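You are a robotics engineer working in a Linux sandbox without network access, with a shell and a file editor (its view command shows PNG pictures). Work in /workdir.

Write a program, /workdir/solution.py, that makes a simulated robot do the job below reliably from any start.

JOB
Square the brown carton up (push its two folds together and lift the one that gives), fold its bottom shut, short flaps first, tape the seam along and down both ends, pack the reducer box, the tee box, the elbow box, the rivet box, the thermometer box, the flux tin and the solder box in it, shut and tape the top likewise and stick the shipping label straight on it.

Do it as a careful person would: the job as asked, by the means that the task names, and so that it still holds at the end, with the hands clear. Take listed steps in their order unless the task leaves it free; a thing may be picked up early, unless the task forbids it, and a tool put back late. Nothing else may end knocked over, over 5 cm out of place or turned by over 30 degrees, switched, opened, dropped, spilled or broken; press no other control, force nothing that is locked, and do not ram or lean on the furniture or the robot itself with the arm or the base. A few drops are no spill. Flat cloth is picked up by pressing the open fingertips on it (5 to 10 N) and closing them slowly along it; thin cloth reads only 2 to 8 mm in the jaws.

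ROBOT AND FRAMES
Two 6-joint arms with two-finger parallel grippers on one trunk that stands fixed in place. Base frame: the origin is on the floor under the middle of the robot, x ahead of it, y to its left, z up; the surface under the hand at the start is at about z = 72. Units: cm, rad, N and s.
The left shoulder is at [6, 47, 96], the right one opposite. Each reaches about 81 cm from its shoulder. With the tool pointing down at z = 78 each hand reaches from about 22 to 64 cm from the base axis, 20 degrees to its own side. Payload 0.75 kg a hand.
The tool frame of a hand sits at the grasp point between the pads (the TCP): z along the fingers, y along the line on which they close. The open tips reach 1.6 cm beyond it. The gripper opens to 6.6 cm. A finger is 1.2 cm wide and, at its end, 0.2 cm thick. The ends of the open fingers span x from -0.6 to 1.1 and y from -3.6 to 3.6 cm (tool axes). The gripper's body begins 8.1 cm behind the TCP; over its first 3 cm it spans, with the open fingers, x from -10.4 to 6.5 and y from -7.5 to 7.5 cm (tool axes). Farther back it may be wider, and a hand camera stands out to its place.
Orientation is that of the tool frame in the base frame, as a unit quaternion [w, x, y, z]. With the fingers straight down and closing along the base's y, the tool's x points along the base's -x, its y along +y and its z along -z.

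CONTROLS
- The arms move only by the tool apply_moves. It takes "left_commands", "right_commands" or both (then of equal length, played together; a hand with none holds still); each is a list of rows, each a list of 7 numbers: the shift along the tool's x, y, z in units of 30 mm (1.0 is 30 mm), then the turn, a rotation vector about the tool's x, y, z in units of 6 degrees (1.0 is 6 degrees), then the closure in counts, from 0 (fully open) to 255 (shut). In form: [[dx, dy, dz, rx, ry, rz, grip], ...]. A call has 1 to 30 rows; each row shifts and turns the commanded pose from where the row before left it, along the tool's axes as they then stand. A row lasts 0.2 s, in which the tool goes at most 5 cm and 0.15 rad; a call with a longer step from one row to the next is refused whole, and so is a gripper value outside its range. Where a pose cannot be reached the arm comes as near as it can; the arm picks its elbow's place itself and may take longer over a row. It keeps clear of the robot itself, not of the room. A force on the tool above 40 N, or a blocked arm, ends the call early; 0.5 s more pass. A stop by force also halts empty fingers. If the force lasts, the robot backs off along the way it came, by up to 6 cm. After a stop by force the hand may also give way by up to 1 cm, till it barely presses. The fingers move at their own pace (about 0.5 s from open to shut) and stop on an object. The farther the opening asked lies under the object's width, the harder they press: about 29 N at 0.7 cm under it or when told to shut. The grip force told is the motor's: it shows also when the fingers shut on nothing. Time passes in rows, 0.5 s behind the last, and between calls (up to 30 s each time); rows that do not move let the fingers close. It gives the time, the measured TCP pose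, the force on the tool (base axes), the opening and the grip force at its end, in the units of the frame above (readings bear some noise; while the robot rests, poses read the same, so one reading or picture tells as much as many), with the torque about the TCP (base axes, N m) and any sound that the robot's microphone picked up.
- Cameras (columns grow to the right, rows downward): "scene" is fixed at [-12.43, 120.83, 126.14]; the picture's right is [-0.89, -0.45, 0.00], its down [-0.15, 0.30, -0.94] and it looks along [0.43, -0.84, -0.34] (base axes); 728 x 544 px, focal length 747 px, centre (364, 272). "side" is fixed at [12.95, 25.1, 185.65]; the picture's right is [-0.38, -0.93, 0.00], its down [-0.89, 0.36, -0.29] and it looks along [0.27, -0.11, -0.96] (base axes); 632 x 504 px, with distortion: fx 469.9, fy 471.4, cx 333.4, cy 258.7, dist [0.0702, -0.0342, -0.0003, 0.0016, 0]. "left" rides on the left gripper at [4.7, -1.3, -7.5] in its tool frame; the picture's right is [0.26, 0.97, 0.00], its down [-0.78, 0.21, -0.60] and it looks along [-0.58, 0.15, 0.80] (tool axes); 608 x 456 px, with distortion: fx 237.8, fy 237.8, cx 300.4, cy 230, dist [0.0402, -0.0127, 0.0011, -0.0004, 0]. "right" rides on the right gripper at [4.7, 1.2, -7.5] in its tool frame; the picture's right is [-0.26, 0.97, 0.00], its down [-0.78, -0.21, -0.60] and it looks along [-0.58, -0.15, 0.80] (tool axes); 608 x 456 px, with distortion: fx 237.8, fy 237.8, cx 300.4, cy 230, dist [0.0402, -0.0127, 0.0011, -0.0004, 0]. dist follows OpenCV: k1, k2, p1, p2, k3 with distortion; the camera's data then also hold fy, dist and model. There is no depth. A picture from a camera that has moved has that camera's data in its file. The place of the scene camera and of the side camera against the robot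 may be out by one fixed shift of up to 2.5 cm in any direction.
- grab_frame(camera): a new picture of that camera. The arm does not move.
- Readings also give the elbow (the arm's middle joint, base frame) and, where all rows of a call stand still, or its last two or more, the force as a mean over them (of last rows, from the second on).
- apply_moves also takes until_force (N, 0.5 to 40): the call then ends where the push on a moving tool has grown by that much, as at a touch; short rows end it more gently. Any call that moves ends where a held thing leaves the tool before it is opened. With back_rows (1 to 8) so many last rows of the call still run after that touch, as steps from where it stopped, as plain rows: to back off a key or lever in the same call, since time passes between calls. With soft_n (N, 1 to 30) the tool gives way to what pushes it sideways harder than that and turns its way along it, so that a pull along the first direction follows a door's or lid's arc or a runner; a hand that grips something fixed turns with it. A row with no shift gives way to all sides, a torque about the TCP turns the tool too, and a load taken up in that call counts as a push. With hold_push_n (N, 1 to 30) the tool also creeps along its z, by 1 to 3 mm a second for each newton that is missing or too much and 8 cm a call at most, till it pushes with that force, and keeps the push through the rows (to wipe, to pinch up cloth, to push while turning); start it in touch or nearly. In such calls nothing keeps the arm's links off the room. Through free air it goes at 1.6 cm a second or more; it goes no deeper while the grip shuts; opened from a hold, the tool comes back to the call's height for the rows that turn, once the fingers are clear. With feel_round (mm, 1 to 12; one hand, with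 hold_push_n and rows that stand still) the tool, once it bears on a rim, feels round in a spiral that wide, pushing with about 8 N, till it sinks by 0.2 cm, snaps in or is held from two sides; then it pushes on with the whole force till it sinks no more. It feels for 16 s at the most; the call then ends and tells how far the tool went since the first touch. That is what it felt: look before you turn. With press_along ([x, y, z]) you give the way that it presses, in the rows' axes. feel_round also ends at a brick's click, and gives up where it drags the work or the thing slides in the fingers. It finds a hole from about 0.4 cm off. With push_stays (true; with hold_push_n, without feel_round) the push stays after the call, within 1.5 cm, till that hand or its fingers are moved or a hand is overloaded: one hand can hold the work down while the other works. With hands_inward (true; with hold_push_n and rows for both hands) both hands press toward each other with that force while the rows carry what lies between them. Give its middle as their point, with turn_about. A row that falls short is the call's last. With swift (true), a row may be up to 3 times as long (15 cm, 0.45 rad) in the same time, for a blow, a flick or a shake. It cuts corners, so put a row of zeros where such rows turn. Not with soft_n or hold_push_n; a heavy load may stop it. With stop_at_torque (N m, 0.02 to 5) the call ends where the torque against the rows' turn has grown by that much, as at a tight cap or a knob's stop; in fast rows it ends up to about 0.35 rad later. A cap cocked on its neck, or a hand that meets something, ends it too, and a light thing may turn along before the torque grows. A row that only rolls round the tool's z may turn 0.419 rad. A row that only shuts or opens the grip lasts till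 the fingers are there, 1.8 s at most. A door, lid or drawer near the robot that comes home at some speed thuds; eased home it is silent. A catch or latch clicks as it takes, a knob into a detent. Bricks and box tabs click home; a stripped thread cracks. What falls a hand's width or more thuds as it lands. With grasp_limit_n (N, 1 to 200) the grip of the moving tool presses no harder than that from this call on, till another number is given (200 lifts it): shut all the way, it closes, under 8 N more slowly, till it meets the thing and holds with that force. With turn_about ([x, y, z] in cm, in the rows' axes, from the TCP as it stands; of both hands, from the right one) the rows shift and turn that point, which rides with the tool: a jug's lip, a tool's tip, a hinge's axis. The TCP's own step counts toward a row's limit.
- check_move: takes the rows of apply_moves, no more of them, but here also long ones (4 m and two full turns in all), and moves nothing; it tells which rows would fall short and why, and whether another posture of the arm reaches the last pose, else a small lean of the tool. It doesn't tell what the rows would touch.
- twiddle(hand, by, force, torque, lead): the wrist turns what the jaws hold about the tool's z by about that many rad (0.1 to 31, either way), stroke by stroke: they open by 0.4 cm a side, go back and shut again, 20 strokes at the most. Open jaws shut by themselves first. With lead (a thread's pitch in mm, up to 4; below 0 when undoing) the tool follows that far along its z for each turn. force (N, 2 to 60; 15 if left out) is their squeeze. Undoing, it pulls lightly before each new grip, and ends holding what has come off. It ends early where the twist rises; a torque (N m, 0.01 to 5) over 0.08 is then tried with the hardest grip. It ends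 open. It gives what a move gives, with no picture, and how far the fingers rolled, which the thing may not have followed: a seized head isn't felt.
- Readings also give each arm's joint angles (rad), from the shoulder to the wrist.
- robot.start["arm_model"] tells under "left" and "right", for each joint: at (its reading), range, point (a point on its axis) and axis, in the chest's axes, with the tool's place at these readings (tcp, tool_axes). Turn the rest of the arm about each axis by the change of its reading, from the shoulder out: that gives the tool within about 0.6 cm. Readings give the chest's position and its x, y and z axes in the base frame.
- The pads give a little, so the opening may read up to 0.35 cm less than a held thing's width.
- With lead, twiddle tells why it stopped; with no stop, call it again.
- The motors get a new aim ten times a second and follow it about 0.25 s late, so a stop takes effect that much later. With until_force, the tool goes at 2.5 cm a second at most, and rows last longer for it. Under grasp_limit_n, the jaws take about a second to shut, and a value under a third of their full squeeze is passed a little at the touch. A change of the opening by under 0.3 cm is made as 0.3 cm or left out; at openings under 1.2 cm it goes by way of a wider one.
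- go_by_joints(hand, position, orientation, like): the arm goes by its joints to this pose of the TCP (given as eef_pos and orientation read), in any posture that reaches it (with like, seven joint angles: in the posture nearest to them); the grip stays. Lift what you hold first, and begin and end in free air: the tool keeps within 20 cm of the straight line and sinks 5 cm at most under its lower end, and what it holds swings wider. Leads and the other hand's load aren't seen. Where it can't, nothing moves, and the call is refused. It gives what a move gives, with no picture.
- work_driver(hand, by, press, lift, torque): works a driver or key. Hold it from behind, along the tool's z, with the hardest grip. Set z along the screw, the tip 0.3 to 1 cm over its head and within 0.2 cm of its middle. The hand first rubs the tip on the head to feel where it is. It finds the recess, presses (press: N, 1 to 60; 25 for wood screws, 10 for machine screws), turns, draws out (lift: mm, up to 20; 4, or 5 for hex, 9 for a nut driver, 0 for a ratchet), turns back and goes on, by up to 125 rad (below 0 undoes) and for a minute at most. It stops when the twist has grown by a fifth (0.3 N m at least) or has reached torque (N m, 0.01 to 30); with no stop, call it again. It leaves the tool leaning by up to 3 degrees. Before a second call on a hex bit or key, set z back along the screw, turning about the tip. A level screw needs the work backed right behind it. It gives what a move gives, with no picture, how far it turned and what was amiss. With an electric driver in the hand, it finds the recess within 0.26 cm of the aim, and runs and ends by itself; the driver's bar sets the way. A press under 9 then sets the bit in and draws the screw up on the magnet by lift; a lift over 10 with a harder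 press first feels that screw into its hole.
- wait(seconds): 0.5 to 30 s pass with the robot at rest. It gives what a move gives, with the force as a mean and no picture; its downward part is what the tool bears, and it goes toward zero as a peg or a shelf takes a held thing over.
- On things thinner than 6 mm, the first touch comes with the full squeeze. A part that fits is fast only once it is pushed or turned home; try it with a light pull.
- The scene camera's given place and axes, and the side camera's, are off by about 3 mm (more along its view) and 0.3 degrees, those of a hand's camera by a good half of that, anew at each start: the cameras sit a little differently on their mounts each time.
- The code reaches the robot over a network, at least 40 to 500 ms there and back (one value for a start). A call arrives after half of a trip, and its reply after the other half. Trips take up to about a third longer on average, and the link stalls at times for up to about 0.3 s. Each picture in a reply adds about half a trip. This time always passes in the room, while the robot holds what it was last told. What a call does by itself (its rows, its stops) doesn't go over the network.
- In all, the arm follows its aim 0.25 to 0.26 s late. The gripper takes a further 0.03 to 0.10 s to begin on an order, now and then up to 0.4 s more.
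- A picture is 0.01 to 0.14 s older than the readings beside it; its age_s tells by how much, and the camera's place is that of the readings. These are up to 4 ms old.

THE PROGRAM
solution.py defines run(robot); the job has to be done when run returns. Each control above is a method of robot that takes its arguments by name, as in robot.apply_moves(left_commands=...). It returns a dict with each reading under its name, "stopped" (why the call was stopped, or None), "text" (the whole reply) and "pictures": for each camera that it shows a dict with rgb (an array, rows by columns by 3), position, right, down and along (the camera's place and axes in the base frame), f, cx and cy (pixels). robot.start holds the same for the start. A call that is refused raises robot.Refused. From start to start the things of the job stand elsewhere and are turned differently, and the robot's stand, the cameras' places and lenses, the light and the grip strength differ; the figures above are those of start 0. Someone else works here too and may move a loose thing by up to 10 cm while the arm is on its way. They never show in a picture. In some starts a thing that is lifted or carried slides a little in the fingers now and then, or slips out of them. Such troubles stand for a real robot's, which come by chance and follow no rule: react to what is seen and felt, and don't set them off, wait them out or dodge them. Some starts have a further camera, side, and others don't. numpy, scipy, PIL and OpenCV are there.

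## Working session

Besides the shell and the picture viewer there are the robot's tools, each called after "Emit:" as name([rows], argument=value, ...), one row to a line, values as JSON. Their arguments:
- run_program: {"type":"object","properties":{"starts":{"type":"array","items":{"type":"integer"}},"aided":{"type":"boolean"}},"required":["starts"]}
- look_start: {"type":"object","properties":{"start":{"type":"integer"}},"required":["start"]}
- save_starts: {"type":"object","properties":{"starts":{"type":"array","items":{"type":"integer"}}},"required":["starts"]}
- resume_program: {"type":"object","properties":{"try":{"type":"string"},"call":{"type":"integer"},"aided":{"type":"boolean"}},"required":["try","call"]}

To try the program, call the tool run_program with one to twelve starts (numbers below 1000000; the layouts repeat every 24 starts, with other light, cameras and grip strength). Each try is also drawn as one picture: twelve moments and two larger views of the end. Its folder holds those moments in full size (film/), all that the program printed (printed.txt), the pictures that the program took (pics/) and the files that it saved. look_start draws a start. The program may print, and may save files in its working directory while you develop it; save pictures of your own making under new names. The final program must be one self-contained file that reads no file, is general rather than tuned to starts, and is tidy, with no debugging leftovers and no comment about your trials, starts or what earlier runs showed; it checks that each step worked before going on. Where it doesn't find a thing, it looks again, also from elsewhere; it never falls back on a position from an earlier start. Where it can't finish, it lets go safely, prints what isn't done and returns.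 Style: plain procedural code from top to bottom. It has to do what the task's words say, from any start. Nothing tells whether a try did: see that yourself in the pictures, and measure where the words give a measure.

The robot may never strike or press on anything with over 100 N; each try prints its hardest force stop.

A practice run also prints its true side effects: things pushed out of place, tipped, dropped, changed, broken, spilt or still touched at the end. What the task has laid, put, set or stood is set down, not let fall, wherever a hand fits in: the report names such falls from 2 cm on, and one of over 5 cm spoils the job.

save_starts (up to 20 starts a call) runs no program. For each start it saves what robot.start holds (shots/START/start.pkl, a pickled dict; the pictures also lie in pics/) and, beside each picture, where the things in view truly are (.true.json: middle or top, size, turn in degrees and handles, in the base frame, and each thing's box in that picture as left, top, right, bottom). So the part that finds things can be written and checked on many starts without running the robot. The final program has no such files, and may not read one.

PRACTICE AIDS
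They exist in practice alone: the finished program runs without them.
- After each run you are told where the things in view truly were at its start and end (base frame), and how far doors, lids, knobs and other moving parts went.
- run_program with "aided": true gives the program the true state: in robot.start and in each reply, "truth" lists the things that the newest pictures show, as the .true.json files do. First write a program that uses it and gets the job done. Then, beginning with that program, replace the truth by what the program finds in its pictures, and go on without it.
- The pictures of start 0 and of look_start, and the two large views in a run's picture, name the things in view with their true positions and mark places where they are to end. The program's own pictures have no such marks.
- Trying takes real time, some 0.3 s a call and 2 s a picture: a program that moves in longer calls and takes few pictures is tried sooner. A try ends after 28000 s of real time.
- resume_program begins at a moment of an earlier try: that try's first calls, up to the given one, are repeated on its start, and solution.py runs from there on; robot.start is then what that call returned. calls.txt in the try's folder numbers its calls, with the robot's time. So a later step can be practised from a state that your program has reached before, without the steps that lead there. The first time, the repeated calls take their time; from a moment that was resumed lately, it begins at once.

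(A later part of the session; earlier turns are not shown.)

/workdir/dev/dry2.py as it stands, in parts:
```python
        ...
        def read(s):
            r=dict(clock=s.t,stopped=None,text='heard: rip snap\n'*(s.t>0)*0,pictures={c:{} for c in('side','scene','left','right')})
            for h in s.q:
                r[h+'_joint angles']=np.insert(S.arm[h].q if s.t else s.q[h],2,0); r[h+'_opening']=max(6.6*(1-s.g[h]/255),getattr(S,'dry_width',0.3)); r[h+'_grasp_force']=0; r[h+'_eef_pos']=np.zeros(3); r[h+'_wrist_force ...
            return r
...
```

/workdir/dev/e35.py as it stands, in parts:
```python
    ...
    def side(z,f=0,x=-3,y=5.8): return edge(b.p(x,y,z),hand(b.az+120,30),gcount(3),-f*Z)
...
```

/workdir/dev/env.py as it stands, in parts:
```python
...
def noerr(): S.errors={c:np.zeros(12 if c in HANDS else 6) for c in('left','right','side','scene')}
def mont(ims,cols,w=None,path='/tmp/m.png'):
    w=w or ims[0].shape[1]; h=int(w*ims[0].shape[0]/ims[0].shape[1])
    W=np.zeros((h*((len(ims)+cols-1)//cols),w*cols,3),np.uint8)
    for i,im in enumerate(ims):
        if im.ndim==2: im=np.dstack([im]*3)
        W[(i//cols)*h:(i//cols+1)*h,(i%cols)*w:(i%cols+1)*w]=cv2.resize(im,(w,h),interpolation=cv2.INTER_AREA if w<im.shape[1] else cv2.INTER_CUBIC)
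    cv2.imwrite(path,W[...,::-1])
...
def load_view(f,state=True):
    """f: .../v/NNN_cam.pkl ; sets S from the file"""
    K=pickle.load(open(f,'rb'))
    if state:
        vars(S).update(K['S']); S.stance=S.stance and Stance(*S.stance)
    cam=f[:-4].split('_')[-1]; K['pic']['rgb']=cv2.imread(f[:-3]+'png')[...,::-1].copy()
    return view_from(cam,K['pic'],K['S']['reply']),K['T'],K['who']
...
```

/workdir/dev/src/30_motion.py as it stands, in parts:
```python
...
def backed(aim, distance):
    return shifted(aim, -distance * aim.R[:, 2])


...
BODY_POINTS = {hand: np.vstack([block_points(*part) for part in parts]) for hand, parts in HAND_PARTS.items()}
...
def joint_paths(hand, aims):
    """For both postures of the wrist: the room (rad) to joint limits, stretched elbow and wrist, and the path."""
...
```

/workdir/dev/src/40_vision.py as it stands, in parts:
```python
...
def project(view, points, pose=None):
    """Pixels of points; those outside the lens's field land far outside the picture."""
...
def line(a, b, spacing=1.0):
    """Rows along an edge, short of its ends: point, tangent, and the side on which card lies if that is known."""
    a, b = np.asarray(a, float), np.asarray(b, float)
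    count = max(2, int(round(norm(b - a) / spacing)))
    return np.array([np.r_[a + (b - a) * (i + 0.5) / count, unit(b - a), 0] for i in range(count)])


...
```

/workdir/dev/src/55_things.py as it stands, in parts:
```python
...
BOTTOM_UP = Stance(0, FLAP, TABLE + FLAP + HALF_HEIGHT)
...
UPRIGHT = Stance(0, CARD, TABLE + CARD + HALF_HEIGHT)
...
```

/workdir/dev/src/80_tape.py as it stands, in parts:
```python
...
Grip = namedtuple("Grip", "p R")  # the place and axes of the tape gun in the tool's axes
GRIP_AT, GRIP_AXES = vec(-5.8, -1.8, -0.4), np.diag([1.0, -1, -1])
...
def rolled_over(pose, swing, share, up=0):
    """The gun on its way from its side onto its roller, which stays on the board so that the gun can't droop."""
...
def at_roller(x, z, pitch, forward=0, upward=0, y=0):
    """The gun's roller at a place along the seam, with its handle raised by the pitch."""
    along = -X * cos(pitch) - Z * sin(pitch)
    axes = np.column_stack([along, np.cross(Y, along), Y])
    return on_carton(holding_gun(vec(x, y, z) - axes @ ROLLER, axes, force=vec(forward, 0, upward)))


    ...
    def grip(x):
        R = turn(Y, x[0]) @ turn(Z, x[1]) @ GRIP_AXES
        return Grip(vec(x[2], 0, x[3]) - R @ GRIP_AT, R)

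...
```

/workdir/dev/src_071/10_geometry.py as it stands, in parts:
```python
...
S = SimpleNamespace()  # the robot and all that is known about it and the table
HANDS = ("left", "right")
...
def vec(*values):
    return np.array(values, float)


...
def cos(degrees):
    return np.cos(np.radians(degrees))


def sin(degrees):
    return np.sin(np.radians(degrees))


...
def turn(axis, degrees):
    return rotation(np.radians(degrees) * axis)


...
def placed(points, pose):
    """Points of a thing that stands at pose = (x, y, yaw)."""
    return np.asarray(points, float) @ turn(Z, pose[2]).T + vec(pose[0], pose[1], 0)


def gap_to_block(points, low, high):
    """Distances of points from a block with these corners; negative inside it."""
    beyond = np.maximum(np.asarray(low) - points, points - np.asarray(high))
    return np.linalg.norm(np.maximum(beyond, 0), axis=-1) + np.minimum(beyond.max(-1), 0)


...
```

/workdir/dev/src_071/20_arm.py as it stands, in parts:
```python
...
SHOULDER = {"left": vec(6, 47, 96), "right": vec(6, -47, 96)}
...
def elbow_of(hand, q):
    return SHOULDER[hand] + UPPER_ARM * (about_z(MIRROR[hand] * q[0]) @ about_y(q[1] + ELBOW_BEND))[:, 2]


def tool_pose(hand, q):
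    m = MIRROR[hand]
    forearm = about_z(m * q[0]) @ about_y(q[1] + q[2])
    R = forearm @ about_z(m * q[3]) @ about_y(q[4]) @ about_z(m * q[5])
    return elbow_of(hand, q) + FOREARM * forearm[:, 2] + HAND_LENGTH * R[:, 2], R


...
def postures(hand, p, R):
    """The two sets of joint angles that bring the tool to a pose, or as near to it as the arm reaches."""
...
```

Emit:
resume_program(try="072_start5", call=202, aided=true)

```text
start 5: the program ran to its end; ended at 465 s after 96 calls; force stops 0; side effects: order gun is still touched; picture: runs/075_start5/film.png
truly, at the start (base frame, cm): brown carton middle [33.0, 3.1, 72.2], turned -74.0 degrees; reducer box middle [39.8, 50.7, 75.2], turned 8.0 degrees; brown carton inside top [28.8, 1.8, 80.8], turned -74.0 degrees; tee box middle [50.1, 51.7, 74.8], turned 3.0 degrees; elbow box middle [40.5, 42.9, 74.6], turned 7.0 degrees; rivet box middle [50.9, 43.9, 74.5], turned 10.0 degrees; thermometer box middle [41.3, 35.2, 74.7], turned 4.0 degrees; flux tin middle [51.6, 36.2, 74.6], turned 6.0 degrees; solder box middle [42.0, 27.4, 75.0], turned 9.0 degrees; shipping label middle [49.2, -49.0, 80.7], turned -88.0 degrees; brown carton left wall middle [32.0, 6.5, 72.9], turned to 2.0 degrees (shut 90.0, open 0.0); brown carton left bottom flap middle [23.4, 3.9, 72.9], turned to 0.0 degrees (shut 90.0, open 0.0); brown carton front bottom flap middle [24.0, 0.5, 72.2], turned to 0.0 degrees (shut 90.0, open 0.0); brown carton left top flap middle [40.7, 9.0, 72.9], turned to 0.0 degrees (shut 90.0, open 0.0); brown carton front top flap middle [42.0, 5.8, 72.2], turned to 0.0 degrees (shut 90.0, open 0.0); brown carton back wall middle [37.8, -13.2, 73.2], turned to 178.0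 degrees (shut 90.0, open 0.0)
truly, at the end (base frame, cm): brown carton middle [34.5, -5.7, 85.6], turned -31.0 degrees; reducer box middle [39.8, 50.7, 75.2], turned 8.0 degrees; brown carton inside top [38.9, 1.8, 90.1], turned -31.0 degrees; tee box middle [50.1, 51.7, 74.8], turned 3.0 degrees; elbow box middle [40.5, 42.9, 74.6], turned 7.0 degrees; rivet box middle [50.9, 43.9, 74.5], turned 10.0 degrees; thermometer box middle [41.3, 35.2, 74.7], turned 4.0 degrees; flux tin middle [51.6, 36.2, 74.6], turned 6.0 degrees; solder box middle [42.0, 27.4, 75.0], turned 9.0 degrees; shipping label middle [49.2, -49.0, 80.7], turned -88.0 degrees; red tape gun middle [23.5, 12.1, 112.8], turned -37.0 degrees; brown carton left wall middle [28.7, 7.9, 85.6], turned to 87.7 degrees (shut 90.0, open 0.0); brown carton left bottom flap middle [32.4, 5.5, 90.3], turned to 90.0 degrees (shut 90.0, open 0.0); brown carton back wall middle [43.9, 8.9, 85.6], turned to 92.3 degrees (shut 90.0, open 0.0); brown carton back bottom flap middle [41.7, 5.2, 90.7], turned to 90.3 degrees (shut 90.0, open 0.0); brown carton left top flap middle [28.7, 7.9, 76.7], turned to -0.4 degrees (shut 90.0, open 0.0)
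truly, parts that move: brown carton left wall turns from 90 (shut) to 0 (open) degrees: 2 at the start, 2 to 87.8 on the way, 87.7 at the end; brown carton left bottom flap turns from 90 (shut) to 0 (open) degrees: 0 at the start, 0 to 90 on the way, 90 at the end; brown carton front bottom flap turns from 90 (shut) to 0 (open) degrees: 0 at the start, 0 to 90.3 on the way, 90.1 at the end; brown carton left top flap turns from 90 (shut) to 0 (open) degrees: 0 at the start, -0.4 to 0 on the way, -0.4 at the end; brown carton front top flap turns from 90 (shut) to 0 (open) degrees: 0 at the start, 0 to 0 on the way, 0 at the end; brown carton back wall turns from 90 (shut) to 0 (open) degrees: 178 at the start, 92.2 to 178 on the way, 92.3 at the end; brown carton back bottom flap turns from 90 (shut) to 0 (open) degrees: 52.9 at the start, 52.9 to 90.3 on the way, 90.3 at the end; brown carton right bottom flap turns from 90 (shut) to 0 (open) degrees: 88.9 at the start, 88.9 to 90 on the way, 90 at the end
```

```bash
cd /workdir; grep -A2 'PAT\|TROUBLE' runs/075_start5/log.txt | cut -c1-260; grep heard runs/075_start5/log.txt | cut -c1-150
```

```text
PAT -13.2 -3.8 110 -9 1:-31 1.6:-38 2.4:-36 4.8:-22
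P tz -22 o 2.18 twist -0.8
TRUE roller [-13.4 -0.6 -5.2] model [-12.6 -0.1 -4.5]
--
PAT -13.2 -2 110 -1 1:-31 1.6:-35 2.4:-36 4.8:-34*rip
P tz -34 o 2.18 twist -1.9
TRUE roller [-13.5 -0.6 -3.9] model [-12.4 -0.1 -3 ]
--
PAT -13.2 -0.4 110 2 1:-27 1.6:-32 2.4:-35 4.8:-35*rip
P tz -35 o 2.18 twist -1.5
TRUE roller [-13.4 -0.4 -1.9] model [-12.5 0 -1.2]
--
PAT 13.9 -0.4 34 40 1:62 1.6:68 2.4:71 4.8:63
P tz 63 o 2.3 twist 6.7
TRUE roller [13.6 -0.4 -2.8] model [13.4 -0.3 -1 ]
--
PAT 13.9 -2 34 35 1:59 1.6:65 2.4:64 4.8:58
P tz 58 o 2.34 twist 8.2
TRUE roller [13.7 -0.5 -4.9] model [13.2 -0 -2.8]
--
PAT 13.9 -3.8 34 35 1:51 1.6:60 2.4:60 4.8:51
P tz 51 o 2.37 twist 9.1
TRUE roller [13.8 -0.3 -7.1] model [12.9 -0.1 -4.7]
[238 377] pats:2324 r p[58.3 -9.8 104.8] d[-0.3 0.7 -1.2] a1 F[10 4 -7] o2.18 tz-34 heard: rip
[248 389] pats:2324 r p[58.3 -10 106.5] d[-0.2 0.5 -1.1] a1 F[11 4 -6] o2.18 tz-35 heard: rip
[252 394] run_tape:2340 r p[49.5 -4.3 112.4] d[0.2 0.2 -1.2] a1 F[0 -0 -8] o2.18 tz19 heard: rip
[253 397] run_tape:2340 r p[46.4 -2.4 112.5] d[0 0.1 -1.1] a1 F[1 1 -7] o2.18 tz14 heard: rip
[254 399] run_tape:2340 r p[43.6 -0.3 112.4] d[0 0.2 -1.2] a1 F[1 0 -9] o2.18 tz18 heard: rip
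[256 406] run_tape:2342 r p[40.2 2.1 112.4] d[-0 0.3 -1.2] a1 F[0 1 -9] o2.18 tz17 heard: rip
[257 408] run_tape:2342 r p[37.2 4 112.4] d[-0.1 0.4 -1.2] a2 F[2 1 -9] o2.18 tz12 heard: rip
[261 419] run_tape:2345 r p[20.8 14.4 110.3] d[-0.1 0.1 -0.2] a1 F[1 -8 -4] o2.18 tz21 heard: rip
[262 420] run_tape:2345 r p[20.6 14.4 109.2] d[-0.2 0.2 -1.3] a1 F[-1 2 -8] o2.18 tz41 heard: rip
[293 456] pats:2328 r p[13.4 19 100.4] d[-0.4 0.2 -0.5] a1 F[2 -9 -2] o2.37 tz29 heard: snap
```

```bash
cd /workdir/dev; cat env.py | head -30; grep -n "ROLLER\b.*=\|^ROLL\|GUN_LIES =\|^BOARD\|^HALF\|^LYING\|^BOTTOM_UP\|Stance" src/*.py | head; grep -h "CHECKPOINT 5\|run_tape.*SEEN\|SEEN run_tape" ../runs/07[012]*/log.txt | cut -c1-80 | head -30
```

```text
# offline environment: all source parts + helpers
import glob,pickle,time,sys
for _f in sorted(glob.glob('/workdir/dev/src/*.py')): exec(compile(open(_f).read(),_f,'exec'))
np.set_printoptions(precision=2,suppress=True,linewidth=170)
def note(*a): print(*a)
def noerr(): S.errors={c:np.zeros(12 if c in HANDS else 6) for c in('left','right','side','scene')}
def mont(ims,cols,w=None,path='/tmp/m.png'):
    w=w or ims[0].shape[1]; h=int(w*ims[0].shape[0]/ims[0].shape[1])
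    W=np.zeros((h*((len(ims)+cols-1)//cols),w*cols,3),np.uint8)
    for i,im in enumerate(ims):
        if im.ndim==2: im=np.dstack([im]*3)
        W[(i//cols)*h:(i//cols+1)*h,(i%cols)*w:(i%cols+1)*w]=cv2.resize(im,(w,h),interpolation=cv2.INTER_AREA if w<im.shape[1] else cv2.INTER_CUBIC)
    cv2.imwrite(path,W[...,::-1])
def dots(view,P,col=(255,0,255),im=None,s=1):
    if im is None: im=cv2.resize(view.picture['rgb'],None,fx=s,fy=s,interpolation=cv2.INTER_CUBIC)
    for u in (project(view,np.asarray(P))+0.5)*s-0.5: cv2.circle(im,tuple(np.int32(u*16)),14,col,-1,cv2.LINE_AA,4)
    return im
def survey_views(s):
    L=pickle.load(open(f'/workdir/runs/064_start{s}/survey.pkl','rb')); T={}; V=[]
    r0=pickle.load(open(f'/workdir/shots/{s}/start.pkl','rb'))
    for c,p,r in L:
        T.update({t['name']:t for t in r['truth']}); rep={}
        if c in HANDS:
            Rc,tc=view_from(c,r0['pictures'][c],r0).told; R=np.column_stack([p['right'],p['down'],p['along']])@Rc.T
            rep={c+'_joint angles':np.insert(postures(c,p['position']-R@tc,R)[0],2,0)}
        V.append(view_from(c,p,rep))
    return V,T
import json
def loadpic(f):
    c=json.load(open(f[:-3]+'json')); c['rgb']=cv2.imread(f)[...,::-1].copy(); return c
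src/50_survey.py:4:BOARD = TABLE + 1.2
src/55_things.py:5:HALF_LENGTH, HALF_WIDTH, HALF_HEIGHT, FLAP, CARD = 12.0, 8.5, 5.05, 8.5, 0.35
src/55_things.py:7:Stance = namedtuple("Stance", "tilt skirt height fold", defaults=(90,))
src/55_things.py:8:LYING = Stance(-90, FLAP, TABLE + HALF_WIDTH + CARD)
src/55_things.py:9:BOTTOM_UP = Stance(0, FLAP, TABLE + FLAP + HALF_HEIGHT)
src/55_things.py:10:HALF_TURNED = Stance(-90, CARD, TABLE + HALF_WIDTH + CARD)
src/55_things.py:11:UPRIGHT = Stance(0, CARD, TABLE + CARD + HALF_HEIGHT)
src/55_things.py:128:ROLLER, ROLL, HANDLE = vec(14.2, -5.1, 0), vec(3.8, 0.9, 0), vec(-9.15, -1.8, 0)
src/55_things.py:129:GUN_LIES = BOARD + 2.9
src/80_tape.py:35:    return on_carton(holding_gun(vec(x, y, z) - axes @ ROLLER, axes, force=vec(forward, 0, upward)))
CHECKPOINT 5 fold the far bottom flap call 74 cpu 19
[116] SEEN run_tape:1725 [39.4 2.1 147.8] [85 85 52 46] 0.46 moved [-0.2 0.1 -0.
[119] SEEN run_tape:1729 [39.5 2.2 146.8] [90 90 90 90] 0.47 moved [0.1 0 -1 ] e
[327] SEEN run_tape:1725 [39.5 2.5 146.6] [85 85 52 46] 0.43 moved [-0.1 0.1 0.4
[330] SEEN run_tape:1729 [39.4 2.5 147 ] [90 90 90 90] 0.53 moved [-0.1 0 0.4] e
CHECKPOINT 5 fold the far bottom flap call 75 cpu 21
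CHECKPOINT 5 fold the far bottom flap call 73 cpu 21
CHECKPOINT 5 tape the bottom seam call 163 cpu 46
[177] SEEN run_tape:1829 [38.9 1.4 149 ] [85 85 52 46] 0.40 moved [0 0.1 -1 ] er
[180] SEEN run_tape:1833 [38.8 1.3 148.6] [90 90 90 90] 0.57 moved [-0.1 -0.1 -0
CHECKPOINT 5 tape the bottom seam call 290 cpu 51
[303] SEEN run_tape:1849 [39.7 2.7 148.2] [85 85 54 44] 0.81 moved [0 0 0] err [
[306] SEEN run_tape:1853 [38.8 1.4 150.4] [90 90 90 90] 0.71 moved [-1 -1.2 2.2]
[365] SEEN run_tape:1849 [33.6 8.7 151.4] [88 88 50 46] 0.77 moved [0.1 0 0 ] er
[368] SEEN run_tape:1853 [32.4 6.8 156.4] [90 90 90 90] 0.79 moved [-1.2 -1.8 5 
CHECKPOINT 5 tape the bottom seam call 248 cpu 45
[262] SEEN run_tape:1849 [39.2 1.8 148.4] [85 85 52 46] 0.42 moved [0 0.2 -1 ] e
[265] SEEN run_tape:1853 [39 1.6 147.4] [90 90 90 90] 0.64 moved [-0.2 -0.2 -1 ]
[344] SEEN run_tape:1849 [29.9 -4 176.3] [88 88 52 44] 0.21 moved [-9.1 -5.5 27.
CHECKPOINT 5 tape the bottom seam call 187 cpu 47
[200] SEEN run_tape:1849 [38.5 3.5 147 ] [85 85 54 46] 0.42 moved [-0.2 0.4 -1.4
[203] SEEN run_tape:1853 [38.7 3.9 147 ] [90 90 90 90] 0.54 moved [0.2 0.4 0 ] e
CHECKPOINT 5 tape the bottom seam call 202 cpu 32
[216] SEEN run_tape:1849 [39.2 1.4 148.8] [85 85 54 44] 0.41 moved [0.1 0.1 -0.6
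[219] SEEN run_tape:1853 [39.1 1.6 147.4] [90 90 90 90] 0.51 moved [-0.1 0.1 -1.
[305] SEEN run_tape:1849 [32.3 4.2 177.2] [88 88 80 84] 0.31 moved [4.4 -5 1.1] 
```

```bash
cd /workdir/dev && cat > feas.py <<'E'
exec(open('env.py').read()); noerr()
S.arm={h:SimpleNamespace(opening=2.2,load=[],q=np.zeros(6)) for h in HANDS}
def grip_for(phi,u=-4.5,zz=-0.4,flip=False):
    R=turn(Y,-phi)@GRIP_AXES
    if flip: R=turn(Z,180)@R
    return Grip(-R@vec(u,-1.8,zz),R)
def shoulder(q,gun):
    r=np.array([np.cos(q[0]),np.sin(q[0]),0]); p,R=tool_pose('right',q); e=elbow_of('right',q); w=p-20*R[:,2]; sh=SHOULDER['right']
    f=lambda x:(x-sh)@r
    return 0.8*0.68*f(e)+0.32*f(e+(w-e)*0.35)+0.41*f(e+(w-e)*0.83)+0.8*f(w+0.4*(p-w))+0.45*f(p+R@(S.grip.p+S.grip.R@vec(3,0,0)))
def rail(a):
    P=a.p+BODY_POINTS['right']@a.R.T; return gap_to_block(P,(-40,-65,0),(17,65,83)).min()
if __name__=='__main__':
    S.stance=BOTTOM_UP; S.carton=vec(39.2,1.8,147.2); S.grip=grip_for(0,-5.8)
    a=at_roller(-15,0,90); print('check tool z',a.R[:,2],'phi40',end=' '); S.grip=grip_for(40); print(at_roller(-15,0,90).R[:,2]); S.grip=grip_for(0,-5.8)
    for b,x,z in ((100,-15.5,-3),(85,-21,10),(125,-15.5,-2),(148,-15,-1)):
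        a=at_roller(x,z,b); print(b,round(shoulder(postures('right',a.p,a.R)[1],0),1))
    for phi in (0,20,30,40,50):
      for az in (140,150,160,170):
        S.grip=grip_for(phi); s=f'{phi} {az}'
        for st in (BOTTOM_UP,UPRIGHT):
            S.stance=st; S.carton=vec(39,2,az)
            way=[at_roller(-15.5,2.5,110),at_roller(-15,-4.5,110),at_roller(-13.5,0,110),at_roller(-11,1.4,85),at_roller(9,1.4,85),at_roller(12,1.4,50),at_roller(14,0,38),at_roller(13.5,-4.5,38)]
            for m,P in joint_paths('right',way):
                if m>-0.3: s+=f" | m{m:.2f} q4[{P[:,3].min():.1f},{P[:,3].max():.1f}] q5[{P[:,4].min():.2f},{P[:,4].max():.2f}] q6[{P[:,5].min():.1f},{P[:,5].max():.1f}] T{max(shoulder(q,0) for q in P[:len(P)//2]):.0f}/{shoulder(P[-1],0):.0f}"
        print(s,'rail',round(rail(way[-1]),1))
E
OMP_NUM_THREADS=1 python3 feas.py
```

```text
check tool z [0.54 0.84 0.  ] phi40 [ 0.41  0.64 -0.64]
100 107.0
85 105.5
125 115.5
148 121.0
0 140 | m0.45 q4[-0.9,1.2] q5[-0.82,-0.45] q6[-1.9,1.1] T103/116 | m0.33 q4[-0.7,1.0] q5[-0.91,-0.70] q6[-1.7,0.9] T106/118 rail 1.6
0 150 | m0.45 q4[-1.2,0.9] q5[-0.80,-0.45] q6[-1.6,1.4] T113/106 | m0.44 q4[-1.0,0.7] q5[-0.93,-0.69] q6[-1.4,1.2] T116/109 rail 1.6
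0 160 | m0.41 q4[-1.4,0.5] q5[-0.85,-0.49] q6[-1.3,1.7] T124/96 | m0.28 q4[-1.3,0.4] q5[-1.00,-0.73] q6[-1.2,1.5] T125/99 rail 1.6
0 170 | m0.04 q4[-1.7,0.1] q5[-0.97,-0.59] q6[-1.0,2.2] T135/86 | m0.01 q4[-1.5,0.1] q5[-1.09,-0.82] q6[-1.0,1.9] T135/91 rail 1.6
20 140 | m0.12 q4[-1.5,1.6] q5[0.12,1.03] q6[-1.5,1.1] T104/121 | m0.13 q4[-1.5,1.6] q5[-1.00,-0.13] q6[-2.3,1.6] T106/123 rail 3.4
20 150 | m0.12 q4[-1.7,1.4] q5[0.12,0.86] q6[-1.3,1.0] T115/109 | m0.13 q4[-1.7,1.4] q5[-0.89,-0.13] q6[-2.0,1.9] T117/111 rail 3.4
20 160 | m0.11 q4[0.8,2.1] q5[-0.74,1.09] q6[-2.4,-0.7] T128/97 | m0.11 q4[-2.3,-1.0] q5[-1.09,0.74] q6[0.7,2.4] T128/97 | m0.18 q4[-1.9,1.1] q5[-0.95,-0.18] q6[-1.7,2.1] T127/100 rail 3.4
20 170 | m0.04 q4[0.9,1.3] q5[-0.65,1.24] q6[-1.8,-0.7] T132/85 | m0.04 q4[-2.3,-1.8] q5[-1.24,0.65] q6[1.3,2.4] T132/85 | m-0.06 q4[-2.0,0.8] q5[-1.18,-0.27] q6[-1.5,2.3] T134/90 rail 3.4
30 140 | m0.19 q4[-1.3,1.1] q5[0.41,1.27] q6[-1.0,0.7] T106/125 | m0.16 q4[-1.3,1.4] q5[0.16,1.18] q6[-1.4,1.1] T108/126 rail 4.3
30 150 | m0.42 q4[-1.4,1.0] q5[0.42,1.02] q6[-0.9,0.8] T118/112 | m0.17 q4[-1.5,1.2] q5[0.17,0.98] q6[-1.2,1.0] T119/114 rail 4.3
30 160 | m0.04 q4[-1.6,0.9] q5[0.37,1.29] q6[-1.0,1.0] T130/100 | m0.04 q4[-1.8,1.1] q5[0.17,1.21] q6[-1.3,1.2] T131/102 rail 4.3
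30 170 | m0.04 q4[-1.8,1.0] q5[0.28,1.38] q6[-1.1,1.2] T129/87 | m-0.01 q4[0.9,1.3] q5[-0.77,1.31] q6[-1.8,-0.8] T132/91 | m-0.01 q4[-2.2,-1.8] q5[-1.31,0.77] q6[1.3,2.4] T132/91 rail 4.3
40 140 | m0.04 q4[-1.1,0.8] q5[0.71,1.48] q6[-0.7,0.5] T109/126 | m-0.07 q4[-1.1,1.0] q5[0.45,1.43] q6[-1.0,0.7] T110/129 rail 5.2
40 150 | m0.04 q4[-1.2,0.8] q5[0.71,1.38] q6[-0.7,0.6] T123/116 | m0.36 q4[-1.3,0.9] q5[0.46,1.15] q6[-0.9,0.8] T122/118 rail 5.2
40 160 | m0.04 q4[-1.3,0.8] q5[0.66,1.44] q6[-0.7,0.7] T128/103 | m0.04 q4[-1.5,0.8] q5[0.43,1.36] q6[-0.9,1.0] T132/105 rail 5.2
40 170 | m0.04 q4[-1.5,0.9] q5[0.55,1.52] q6[-0.8,0.9] T127/90 | m0.02 q4[-1.7,0.9] q5[0.32,1.45] q6[-1.0,1.2] T130/93 rail 5.2
50 140 | m0.04 q4[-1.1,0.6] q5[1.02,1.65] q6[-0.5,0.3] T114/124 | m-0.05 q4[-1.1,0.7] q5[0.75,1.59] q6[-0.7,0.5] T114/126 rail 6.0
50 150 | m0.04 q4[-1.1,0.6] q5[1.03,1.56] q6[-0.4,0.4] T126/121 | m0.04 q4[-1.1,0.7] q5[0.75,1.45] q6[-0.7,0.6] T126/122 rail 6.0
50 160 | m0.04 q4[-1.1,0.7] q5[0.95,1.60] q6[-0.6,0.6] T125/107 | m0.04 q4[-1.2,0.7] q5[0.71,1.51] q6[-0.7,0.8] T129/109 rail 6.0
50 170 | m0.04 q4[-1.2,0.7] q5[0.83,1.66] q6[-0.7,0.7] T125/93 | m0.04 q4[-1.4,0.7] q5[0.60,1.58] q6[-0.8,0.9] T128/96 rail 6.0
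```

```bash
cd /workdir/dev && sed -n 30,60p env.py; cat > g1.py <<'E'
exec(open('env.py').read())
out=[]
for run,n in (('072_start5','207_right'),('072_start11','295_right')):
    v,K=load_view(f'/workdir/runs/{run}/v/{n}.png')[:2] if 0 else (None,None)
E
ls ../runs/072_start5/v | grep '^20[5-8]'
```

```text
    c=json.load(open(f[:-3]+'json')); c['rgb']=cv2.imread(f)[...,::-1].copy(); return c
def cropat(v,im,P,w=120,h=100,s=1):
    u=(project(v,np.asarray(P,float))*s).astype(int); im=cv2.copyMakeBorder(im,h*s,h*s,w*s,w*s,0); u=np.clip(u,0,np.array(im.shape[1::-1])-[2*w*s,2*h*s]); return im[u[1]:u[1]+2*h*s,u[0]:u[0]+2*w*s].copy()
def carton_dots(v,stance,pose,angles,s=2):
    F=carton_faces(stance,angles); eye=(v.t-vec(*pose[:2],0))@turn(Z,pose[2]); return dots(v,edges_at(in_sight(rims(F),F,eye),pose)[0],s=s)
def load_view(f,state=True):
    """f: .../v/NNN_cam.pkl ; sets S from the file"""
    K=pickle.load(open(f,'rb'))
    if state:
        vars(S).update(K['S']); S.stance=S.stance and Stance(*S.stance)
    cam=f[:-4].split('_')[-1]; K['pic']['rgb']=cv2.imread(f[:-3]+'png')[...,::-1].copy()
    return view_from(cam,K['pic'],K['S']['reply']),K['T'],K['who']
def load_survey(d):
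    """state after the survey, with the newer fields; returns its views and the truth"""
    K=pickle.load(open(glob.glob(d+'/ck/01_*')[0],'rb')); vars(S).update(K['S']); S.stance=None
    fs=[f for f in sorted(glob.glob(d+'/v/*.pkl')) if pickle.load(open(f,'rb'))['who'].startswith('survey')]
    V=[load_view(f,False)[0] for f in fs]; th=[S.things[k] for k in FLAT_THINGS]; S.board={}
    for c in {v.camera for v in V}: S.board[c]=table_colours([v for v in V if v.camera==c],th)[1]
    S.sizes={**{k:v[1:] for k,v in ITEMS.items()},**{k:v+(0,) for k,v in FLAT_THINGS.items()}}
    return V,K['T']
206_side.pkl
206_side.png
207_right.pkl
207_right.png
```

```bash
cd /workdir/dev && cat > g1.py <<'E'
exec(open('env.py').read())
out=[]
for f in ('072_start5/v/207_right','072_start5/v/206_side'):
    v,T,_=load_view(f'/workdir/runs/{f}.pkl'); t=T['red tape gun']; pose=vec(*t['centre'][:2],t['yaw'])
    for z in (73.4,77.8):
        P=np.array([[placed((u,w,z),pose) for u in np.arange(-16,17,0.05)] for w in np.arange(8,-8,-0.05)])
        uv=project(v,P.reshape(-1,3)).reshape(*P.shape[:2],2).astype(np.float32)
        im=cv2.remap(v.picture['rgb'],uv[...,0],uv[...,1],cv2.INTER_CUBIC)
        for u in range(-16,17,2): cv2.line(im,((u+16)*20,0),((u+16)*20,6),(255,0,255),1); cv2.putText(im,str(u),((u+16)*20-6,18),0,0.35,(255,0,255),1)
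        for w in range(-6,8,2): cv2.line(im,(0,(8-w)*20),(8,(8-w)*20),(255,0,255),1); cv2.putText(im,str(w),(10,(8-w)*20+4),0,0.35,(255,0,255),1)
        out.append(im)
mont(out,2)
E
python3 g1.py
```

```text
(no output)
```

View /tmp/m.png

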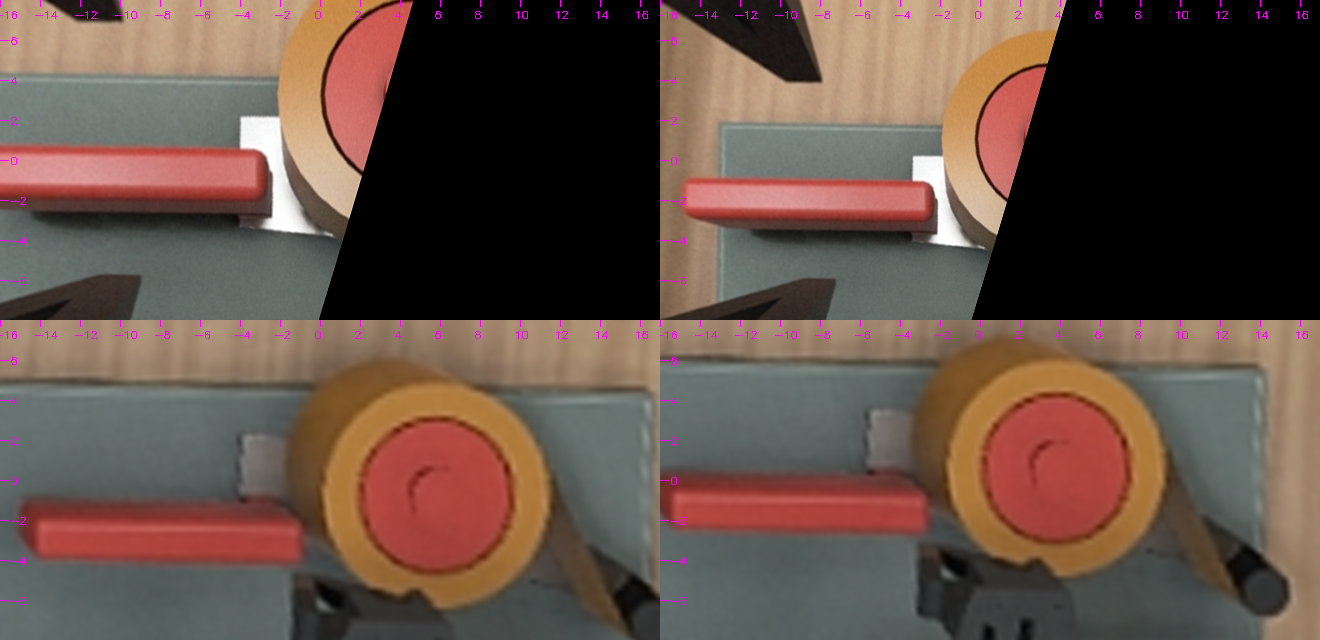

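```bash
cd /workdir/dev && cat > feas2.py <<'E'
exec(open('feas.py').read().split("if __name__")[0])
import json
G=[]
for s in range(24):
    for f in glob.glob(f'/workdir/shots/{s}/pics/*side.true.json')+glob.glob(f'/workdir/shots/{s}/pics/*scene.true.json'):
        T=json.load(open(f)); T=T if isinstance(T,list) else T.get('things',T); t=[t for t in T if t['name']=='red tape gun']
        if t: G.append((s,vec(*t[0]['centre'][:2],t[0]['yaw']))); break
S.stance=BOTTOM_UP; S.carton=vec(38.5,1,147)
for phi in (35,):
  S.grip=grip_for(phi,-4.2,-0.75)
  for s,pose in G:
    out=[]
    for swing in range(-50,31,10):
        g=rolled_over(pose,swing,0)
        way=[backed(g,10),g]+[rolled_over(pose,swing,sh) for sh in np.linspace(0.15,0.85,7)]+[rolled_over(pose,swing,1,up) for up in (3,10)]+[at_roller(-19,3,90),at_roller(-14,-3,108),at_roller(11,1.3,85)]
        m,P=max(joint_paths('right',way),key=lambda c:c[0]); out.append(f"{m:.2f}{'+' if P[0,4]>0 else '-'}{max(shoulder(q,0) for q in P[:22]):.0f}")
    print(phi,s,pose.round(),*out)
E
OMP_NUM_THREADS=1 python3 feas2.py
```

```text
(no output)
```

```bash
cd /workdir/dev && ls ../shots | head -5; ls ../shots/5 ../shots/5/pics 2>/dev/null | head -20; sed -n 1,40p dry2.py | cut -c1-220
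```

```text
0
1
10
1001
10010
../shots/5:
pics
start.pkl

../shots/5/pics:
000_left.json
000_left.png
000_left.true.json
000_right.json
000_right.png
000_right.true.json
000_scene.json
000_scene.png
000_scene.true.json
000_side.json
000_side.png
000_side.true.json
# dry2.py layouts... : runs solution.py (dev build) on a perfect kinematic robot; prints warnings
import sys,os,pickle,numpy as np,time,collections
D=f'/tmp/dry{os.getpid()}'; os.makedirs(D,exist_ok=True); os.chdir(D)
L=pickle.load(open('/workdir/dev/layouts.pkl','rb')); GUNS=pickle.load(open('/workdir/dev/guns.pkl','rb'))
def one(n):
    open('log.txt','w').close(); G={}; exec(compile(open(os.environ.get('SOL','/workdir/solution.py')).read(),'solution.py','exec'),G); g=type('g',(),{})(); vars(g).update(G); S=g.S; g.DEV.dry=True
    r0=pickle.load(open(f'/workdir/shots/{n}/start.pkl','rb')); T=L[n]
    class Fake:
        class Refused(Exception): pass
        def __init__(s): s.q={h:g.joints_in(r0,h) for h in g.HANDS}; s.g={h:0 for h in g.HANDS}; s.t=0; s.start=s.read()
        def read(s):
            r=dict(clock=s.t,stopped=None,text='heard: rip snap\n'*(s.t>0)*0,pictures={c:{} for c in('side','scene','left','right')})
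            for h in s.q:
                r[h+'_joint angles']=np.insert(S.arm[h].q if s.t else s.q[h],2,0); r[h+'_opening']=max(6.6*(1-s.g[h]/255),getattr(S,'dry_width',0.3)); r[h+'_grasp_force']=0; r[h+'_eef_pos']=np.zeros(3); r[h+'_wrist_force
            return r
        def apply_moves(s,**k):
            for h in s.q:
                if k.get(h+'_commands'): s.g[h]=k[h+'_commands'][-1][6]; m=len(k[h+'_commands'])
            s.t+=0.2*m+0.7; return s.read()
        def go_by_joints(s,hand,position,orientation,like):
            S.arm[hand].q=np.delete(like,2); s.t+=4; g.note('   HOP',g.callers(),hand); return s.read()
        def grab_frame(s,camera): s.t+=2; return {}
    def survey():
        P=lambda k,d=0:g.vec(*T[k]['centre'][:2],T[k]['yaw']+d)
        S.things={k:P(k) for k in g.ITEMS}; c=P('brown carton'); S.things['carton']=g.vec(*g.placed((8.5,0,0),c)[:2],c[2])
        a,b=S.things['reducer box'],S.things['solder box']; yaw=g.azimuth_of(a-b)-90; S.things['order board']=g.vec(*g.placed((5.2,0,0),g.vec(*((a+b)/2)[:2],yaw))[:2],yaw)
        gun=g.vec(*GUNS[n][0][:2],GUNS[n][1]); S.things['tape gun']=gun; S.things['label feeder']=g.vec(*g.placed((7.2,-15.8,0),gun)[:2],gun[2]); S.things['tape board']=g.vec(*g.placed((0.23,-8.8,0),gun)[:2],gun[2]-90)
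        for h in g.HANDS: g.travel(h,g.lookout(h,*g.LOOKOUTS[-1]))
    G['STEPS'][0]=(G['STEPS'][0][0],survey)
    drag=G['drag_flat_carton']
    def d(goal): drag(goal); S.things['carton']=goal.copy()
    def see_carton(*f,**k): S.robot.grab_frame(camera='side'); S.flaps=[float(np.mean(a)) for a in f or S.flaps]
    def fit_carton(v,st,p,f,r=3): return p.copy(),[float(np.mean(a)) for a in f],0.5+0.1*(st!=S.stance)
    G.update(fit_carton=fit_carton,drag_flat_carton=d,see_flat_things=lambda:None,see_carton=see_carton,report=lambda r:None,peek=lambda *c:None)
    if os.path.exists('/workdir/dev/drystubs.py'): exec(open('/workdir/dev/drystubs.py').read(),dict(G=G,g=g,S=S,T=T,np=np))
    g.DEV.T=collections.defaultdict(lambda:collections.defaultdict(float))
    f=Fake(); t0=time.time(); G['run'](f); out=[]
    for l in open('log.txt'):
        if any(k in l for k in os.environ.get('K','CLEAR LIMIT MARGIN ROUTE SINGULAR STRETCH TROUBLE HOP BODY').split()): out.append(l.strip()[:150])
    print(f'== {n} time {f.t:.0f} cpu {time.time()-t0:.0f}',*out,sep='\n  ',flush=True)
```

```bash
cd /workdir/dev && cat drystubs.py; python3 - <<'E'
import re
s=open('feas2.py').read()
s=s[:s.index('import json')]+"GUNS=pickle.load(open('guns.pkl','rb')); G=[(n,vec(*GUNS[n][0][:2],GUNS[n][1])) for n in range(24)]\n"+s[s.index('S.stance=BOTTOM_UP'):]
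open('feas2.py','w').write(s)
E
OMP_NUM_THREADS=1 python3 feas2.py
```

```text
import os
_FAIL=set(os.environ.get('FAIL','').split('|'))-{''}; _done=set()
def _check(c,m):
    if not c and 'way' in m: g.note('   TROUBLE',m)
    for k in _FAIL:
        if k in str(m) and (k,str(m)) not in _done: _done.add((k,str(m))); raise G['Trouble'](m)
class _V: warmth=None
_P={}
def _find_item(name,size,views,place,reach): return _P.setdefault(name,place.copy()).copy(),(1.2 if tuple(size)==tuple(g.ITEMS[name][1:]) else 0.5)
def _see_tube():
    S.robot.grab_frame(camera='side')
    if S.stance: S.flaps=[55,0,0,0]
    return bool(S.stance)
_lab=[0]
def _loc():
    _lab[0]+=1
    return (g.LABEL_PLACE,0.0)
G.update(look=lambda c:(S.robot.grab_frame(camera=c),_V)[1],find_gun=lambda v,p,r:S.things.get('tape gun',p).copy(),find_label=lambda v,p,r,h:p.copy(),find_item=_find_item,see_grip=lambda:None,see_roller_on_seam=lambda:0,
    across_seam=lambda v,i,p,r:np.zeros((len(p),131)),check=_check,see_tube=_see_tube,label_on_carton=_loc)
S.view=_V
_ob=G['opening_of']; G['opening_of']=lambda h:max(_ob(h),4.0) if (g.callers().startswith('pack') or S.arm[h].put_back) else _ob(h)
_sv=G['STEPS'][0][1]
def _survey():
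    _sv(); _P.update({k:S.things[k].copy() for k in g.ITEMS})
G['STEPS'][0]=(G['STEPS'][0][0],_survey)
def _see_carton(*f):
    S.robot.grab_frame(camera='side'); f=f or S.flaps; new=[]
    for a,old in zip(f,S.flaps):
        new.append(float(a) if not np.ndim(a) else (float(np.clip(old,*a)) if S.failures else max(50.0,a[0]+1) if a[1]>55 else float(np.mean(a))))
    S.flaps=new
G['see_carton']=_see_carton
G['fit_carton']=lambda v,st,p,f,r=3:(p.copy(),[float(np.mean(a)) for a in f],0.5+0.4*((st!=S.stance)^(r>10)))
35 0 [ 52. -35.   7.] -1.69+102 -3.63+110 -3.63+112 -3.63+112 -3.63+112 -3.63+110 -3.63+112 -3.63+112 -3.63+117
35 1 [ 42. -23.   0.] 0.16+109 -0.23+110 -0.63+112 -3.63+112 -3.63+112 -3.63+112 -3.63+112 -3.63+112 -3.63+112
35 2 [ 55. -18.  -1.] 0.02+110 -4.13+112 -1.65+112 -0.58+112 -0.42+112 -0.49+112 -0.49+112 -0.49+112 -0.49+116
35 3 [ 45. -23.  12.] -1.05+109 -3.63+112 -3.63+112 -3.63+112 -3.63+112 -3.63+112 -3.63+112 -3.63+112 -3.63+112
35 4 [ 58. -17.  -1.] 0.05+118 -4.13+113 -1.49+112 -0.46+112 -0.28+112 -0.28+112 -0.33+112 -0.39+117 -0.44+123
35 5 [ 41. -33.   2.] -0.69+98 -0.95+109 -3.63+112 -3.63+112 -3.63+110 -3.63+110 -3.63+112 -3.63+110 -3.63+110
35 6 [ 44. -22.  13.] -0.99+109 -3.63+112 -3.63+112 -3.63+112 -3.63+112 -3.63+112 -3.63+112 -3.63+112 -3.63+112
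35 7 [ 42. -28.   0.] -0.21+99 -0.57+110 -3.63+112 -3.63+112 -3.63+112 -3.63+112 -3.63+112 -3.63+112 -3.63+112
35 8 [ 45. -35.  10.] -1.32+99 -3.63+109 -3.63+112 -3.63+112 -3.63+110 -3.63+110 -3.63+112 -3.63+110 -3.63+110
35 9 [ 43. -28.   3.] -0.52+109 -0.85+110 -3.63+112 -3.63+112 -3.63+112 -3.63+112 -3.63+112 -3.63+112 -3.63+112
35 10 [ 48. -17.  -4.] 0.13+109 0.06+112 -1.00+112 -0.49+112 -0.49+112 -0.49+112 -0.49+112 -0.49+112 -0.49+112
35 11 [ 43. -32.   1.] -0.67+99 -0.94+110 -3.63+112 -3.63+112 -3.63+112 -3.63+110 -3.63+112 -3.63+112 -3.63+110
35 12 [ 54. -26.  -1.] -0.99+109 0.03+112 -0.49+112 -0.49+112 -0.49+112 -0.49+112 -0.49+112 -0.49+112 -0.49+114
35 13 [ 44. -37.  19.] -0.49-91 -0.49-109 -0.49-112 -0.49-110 -0.49-110 -0.49-110 -0.49-112 -0.49-110 -0.49-110
35 14 [ 53. -30.   0.] -1.65+109 -3.63+110 -3.63+112 -3.63+112 -3.63+112 -3.63+112 -3.63+112 -3.63+112 -3.63+112
35 15 [ 49. -27.  -4.] -0.31+109 -0.84+112 -3.63+112 -3.63+112 -3.63+112 -3.63+112 -3.63+112 -3.63+112 -3.63+112
35 16 [ 47. -23.  -5.] 0.11+109 -0.14+112 -1.16+112 -3.63+112 -3.63+112 -3.63+112 -3.63+112 -3.63+112 -3.63+112
35 17 [ 45. -24.   9.] -0.92+109 -3.63+112 -3.63+112 -3.63+112 -3.63+112 -3.63+112 -3.63+112 -3.63+112 -3.63+112
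35 18 [ 44. -28.  16.] -1.28+100 -3.63+110 -3.63+112 -3.63+112 -3.63+112 -3.63+112 -3.63+112 -3.63+112 -3.63+112
35 19 [ 51. -21.  -7.] 0.09+109 -0.99+112 0.03+112 -0.49+112 -0.49+112 -0.49+112 -0.49+112 -0.49+112 -0.49+112
35 20 [ 46. -25.   8.] -1.01+109 -3.63+112 -3.63+112 -3.63+112 -3.63+112 -3.63+112 -3.63+112 -3.63+112 -3.63+112
35 21 [ 44. -38.  19.] -0.49-91 -0.49-109 -0.49-110 -0.49-110 -0.49-110 -0.49-110 -0.49-110 -0.49-110 -0.49-110
35 22 [ 46. -34.   6.] -1.17+99 -3.63+109 -3.63+112 -3.63+112 -3.63+110 -3.63+110 -3.63+112 -3.63+110 -3.63+110
35 23 [ 48. -18.  -2.] 0.10+109 -0.03+112 0.02+112 -0.49+112 -0.49+112 -0.49+112 -0.49+112 -3.63+112 -0.49+112
```

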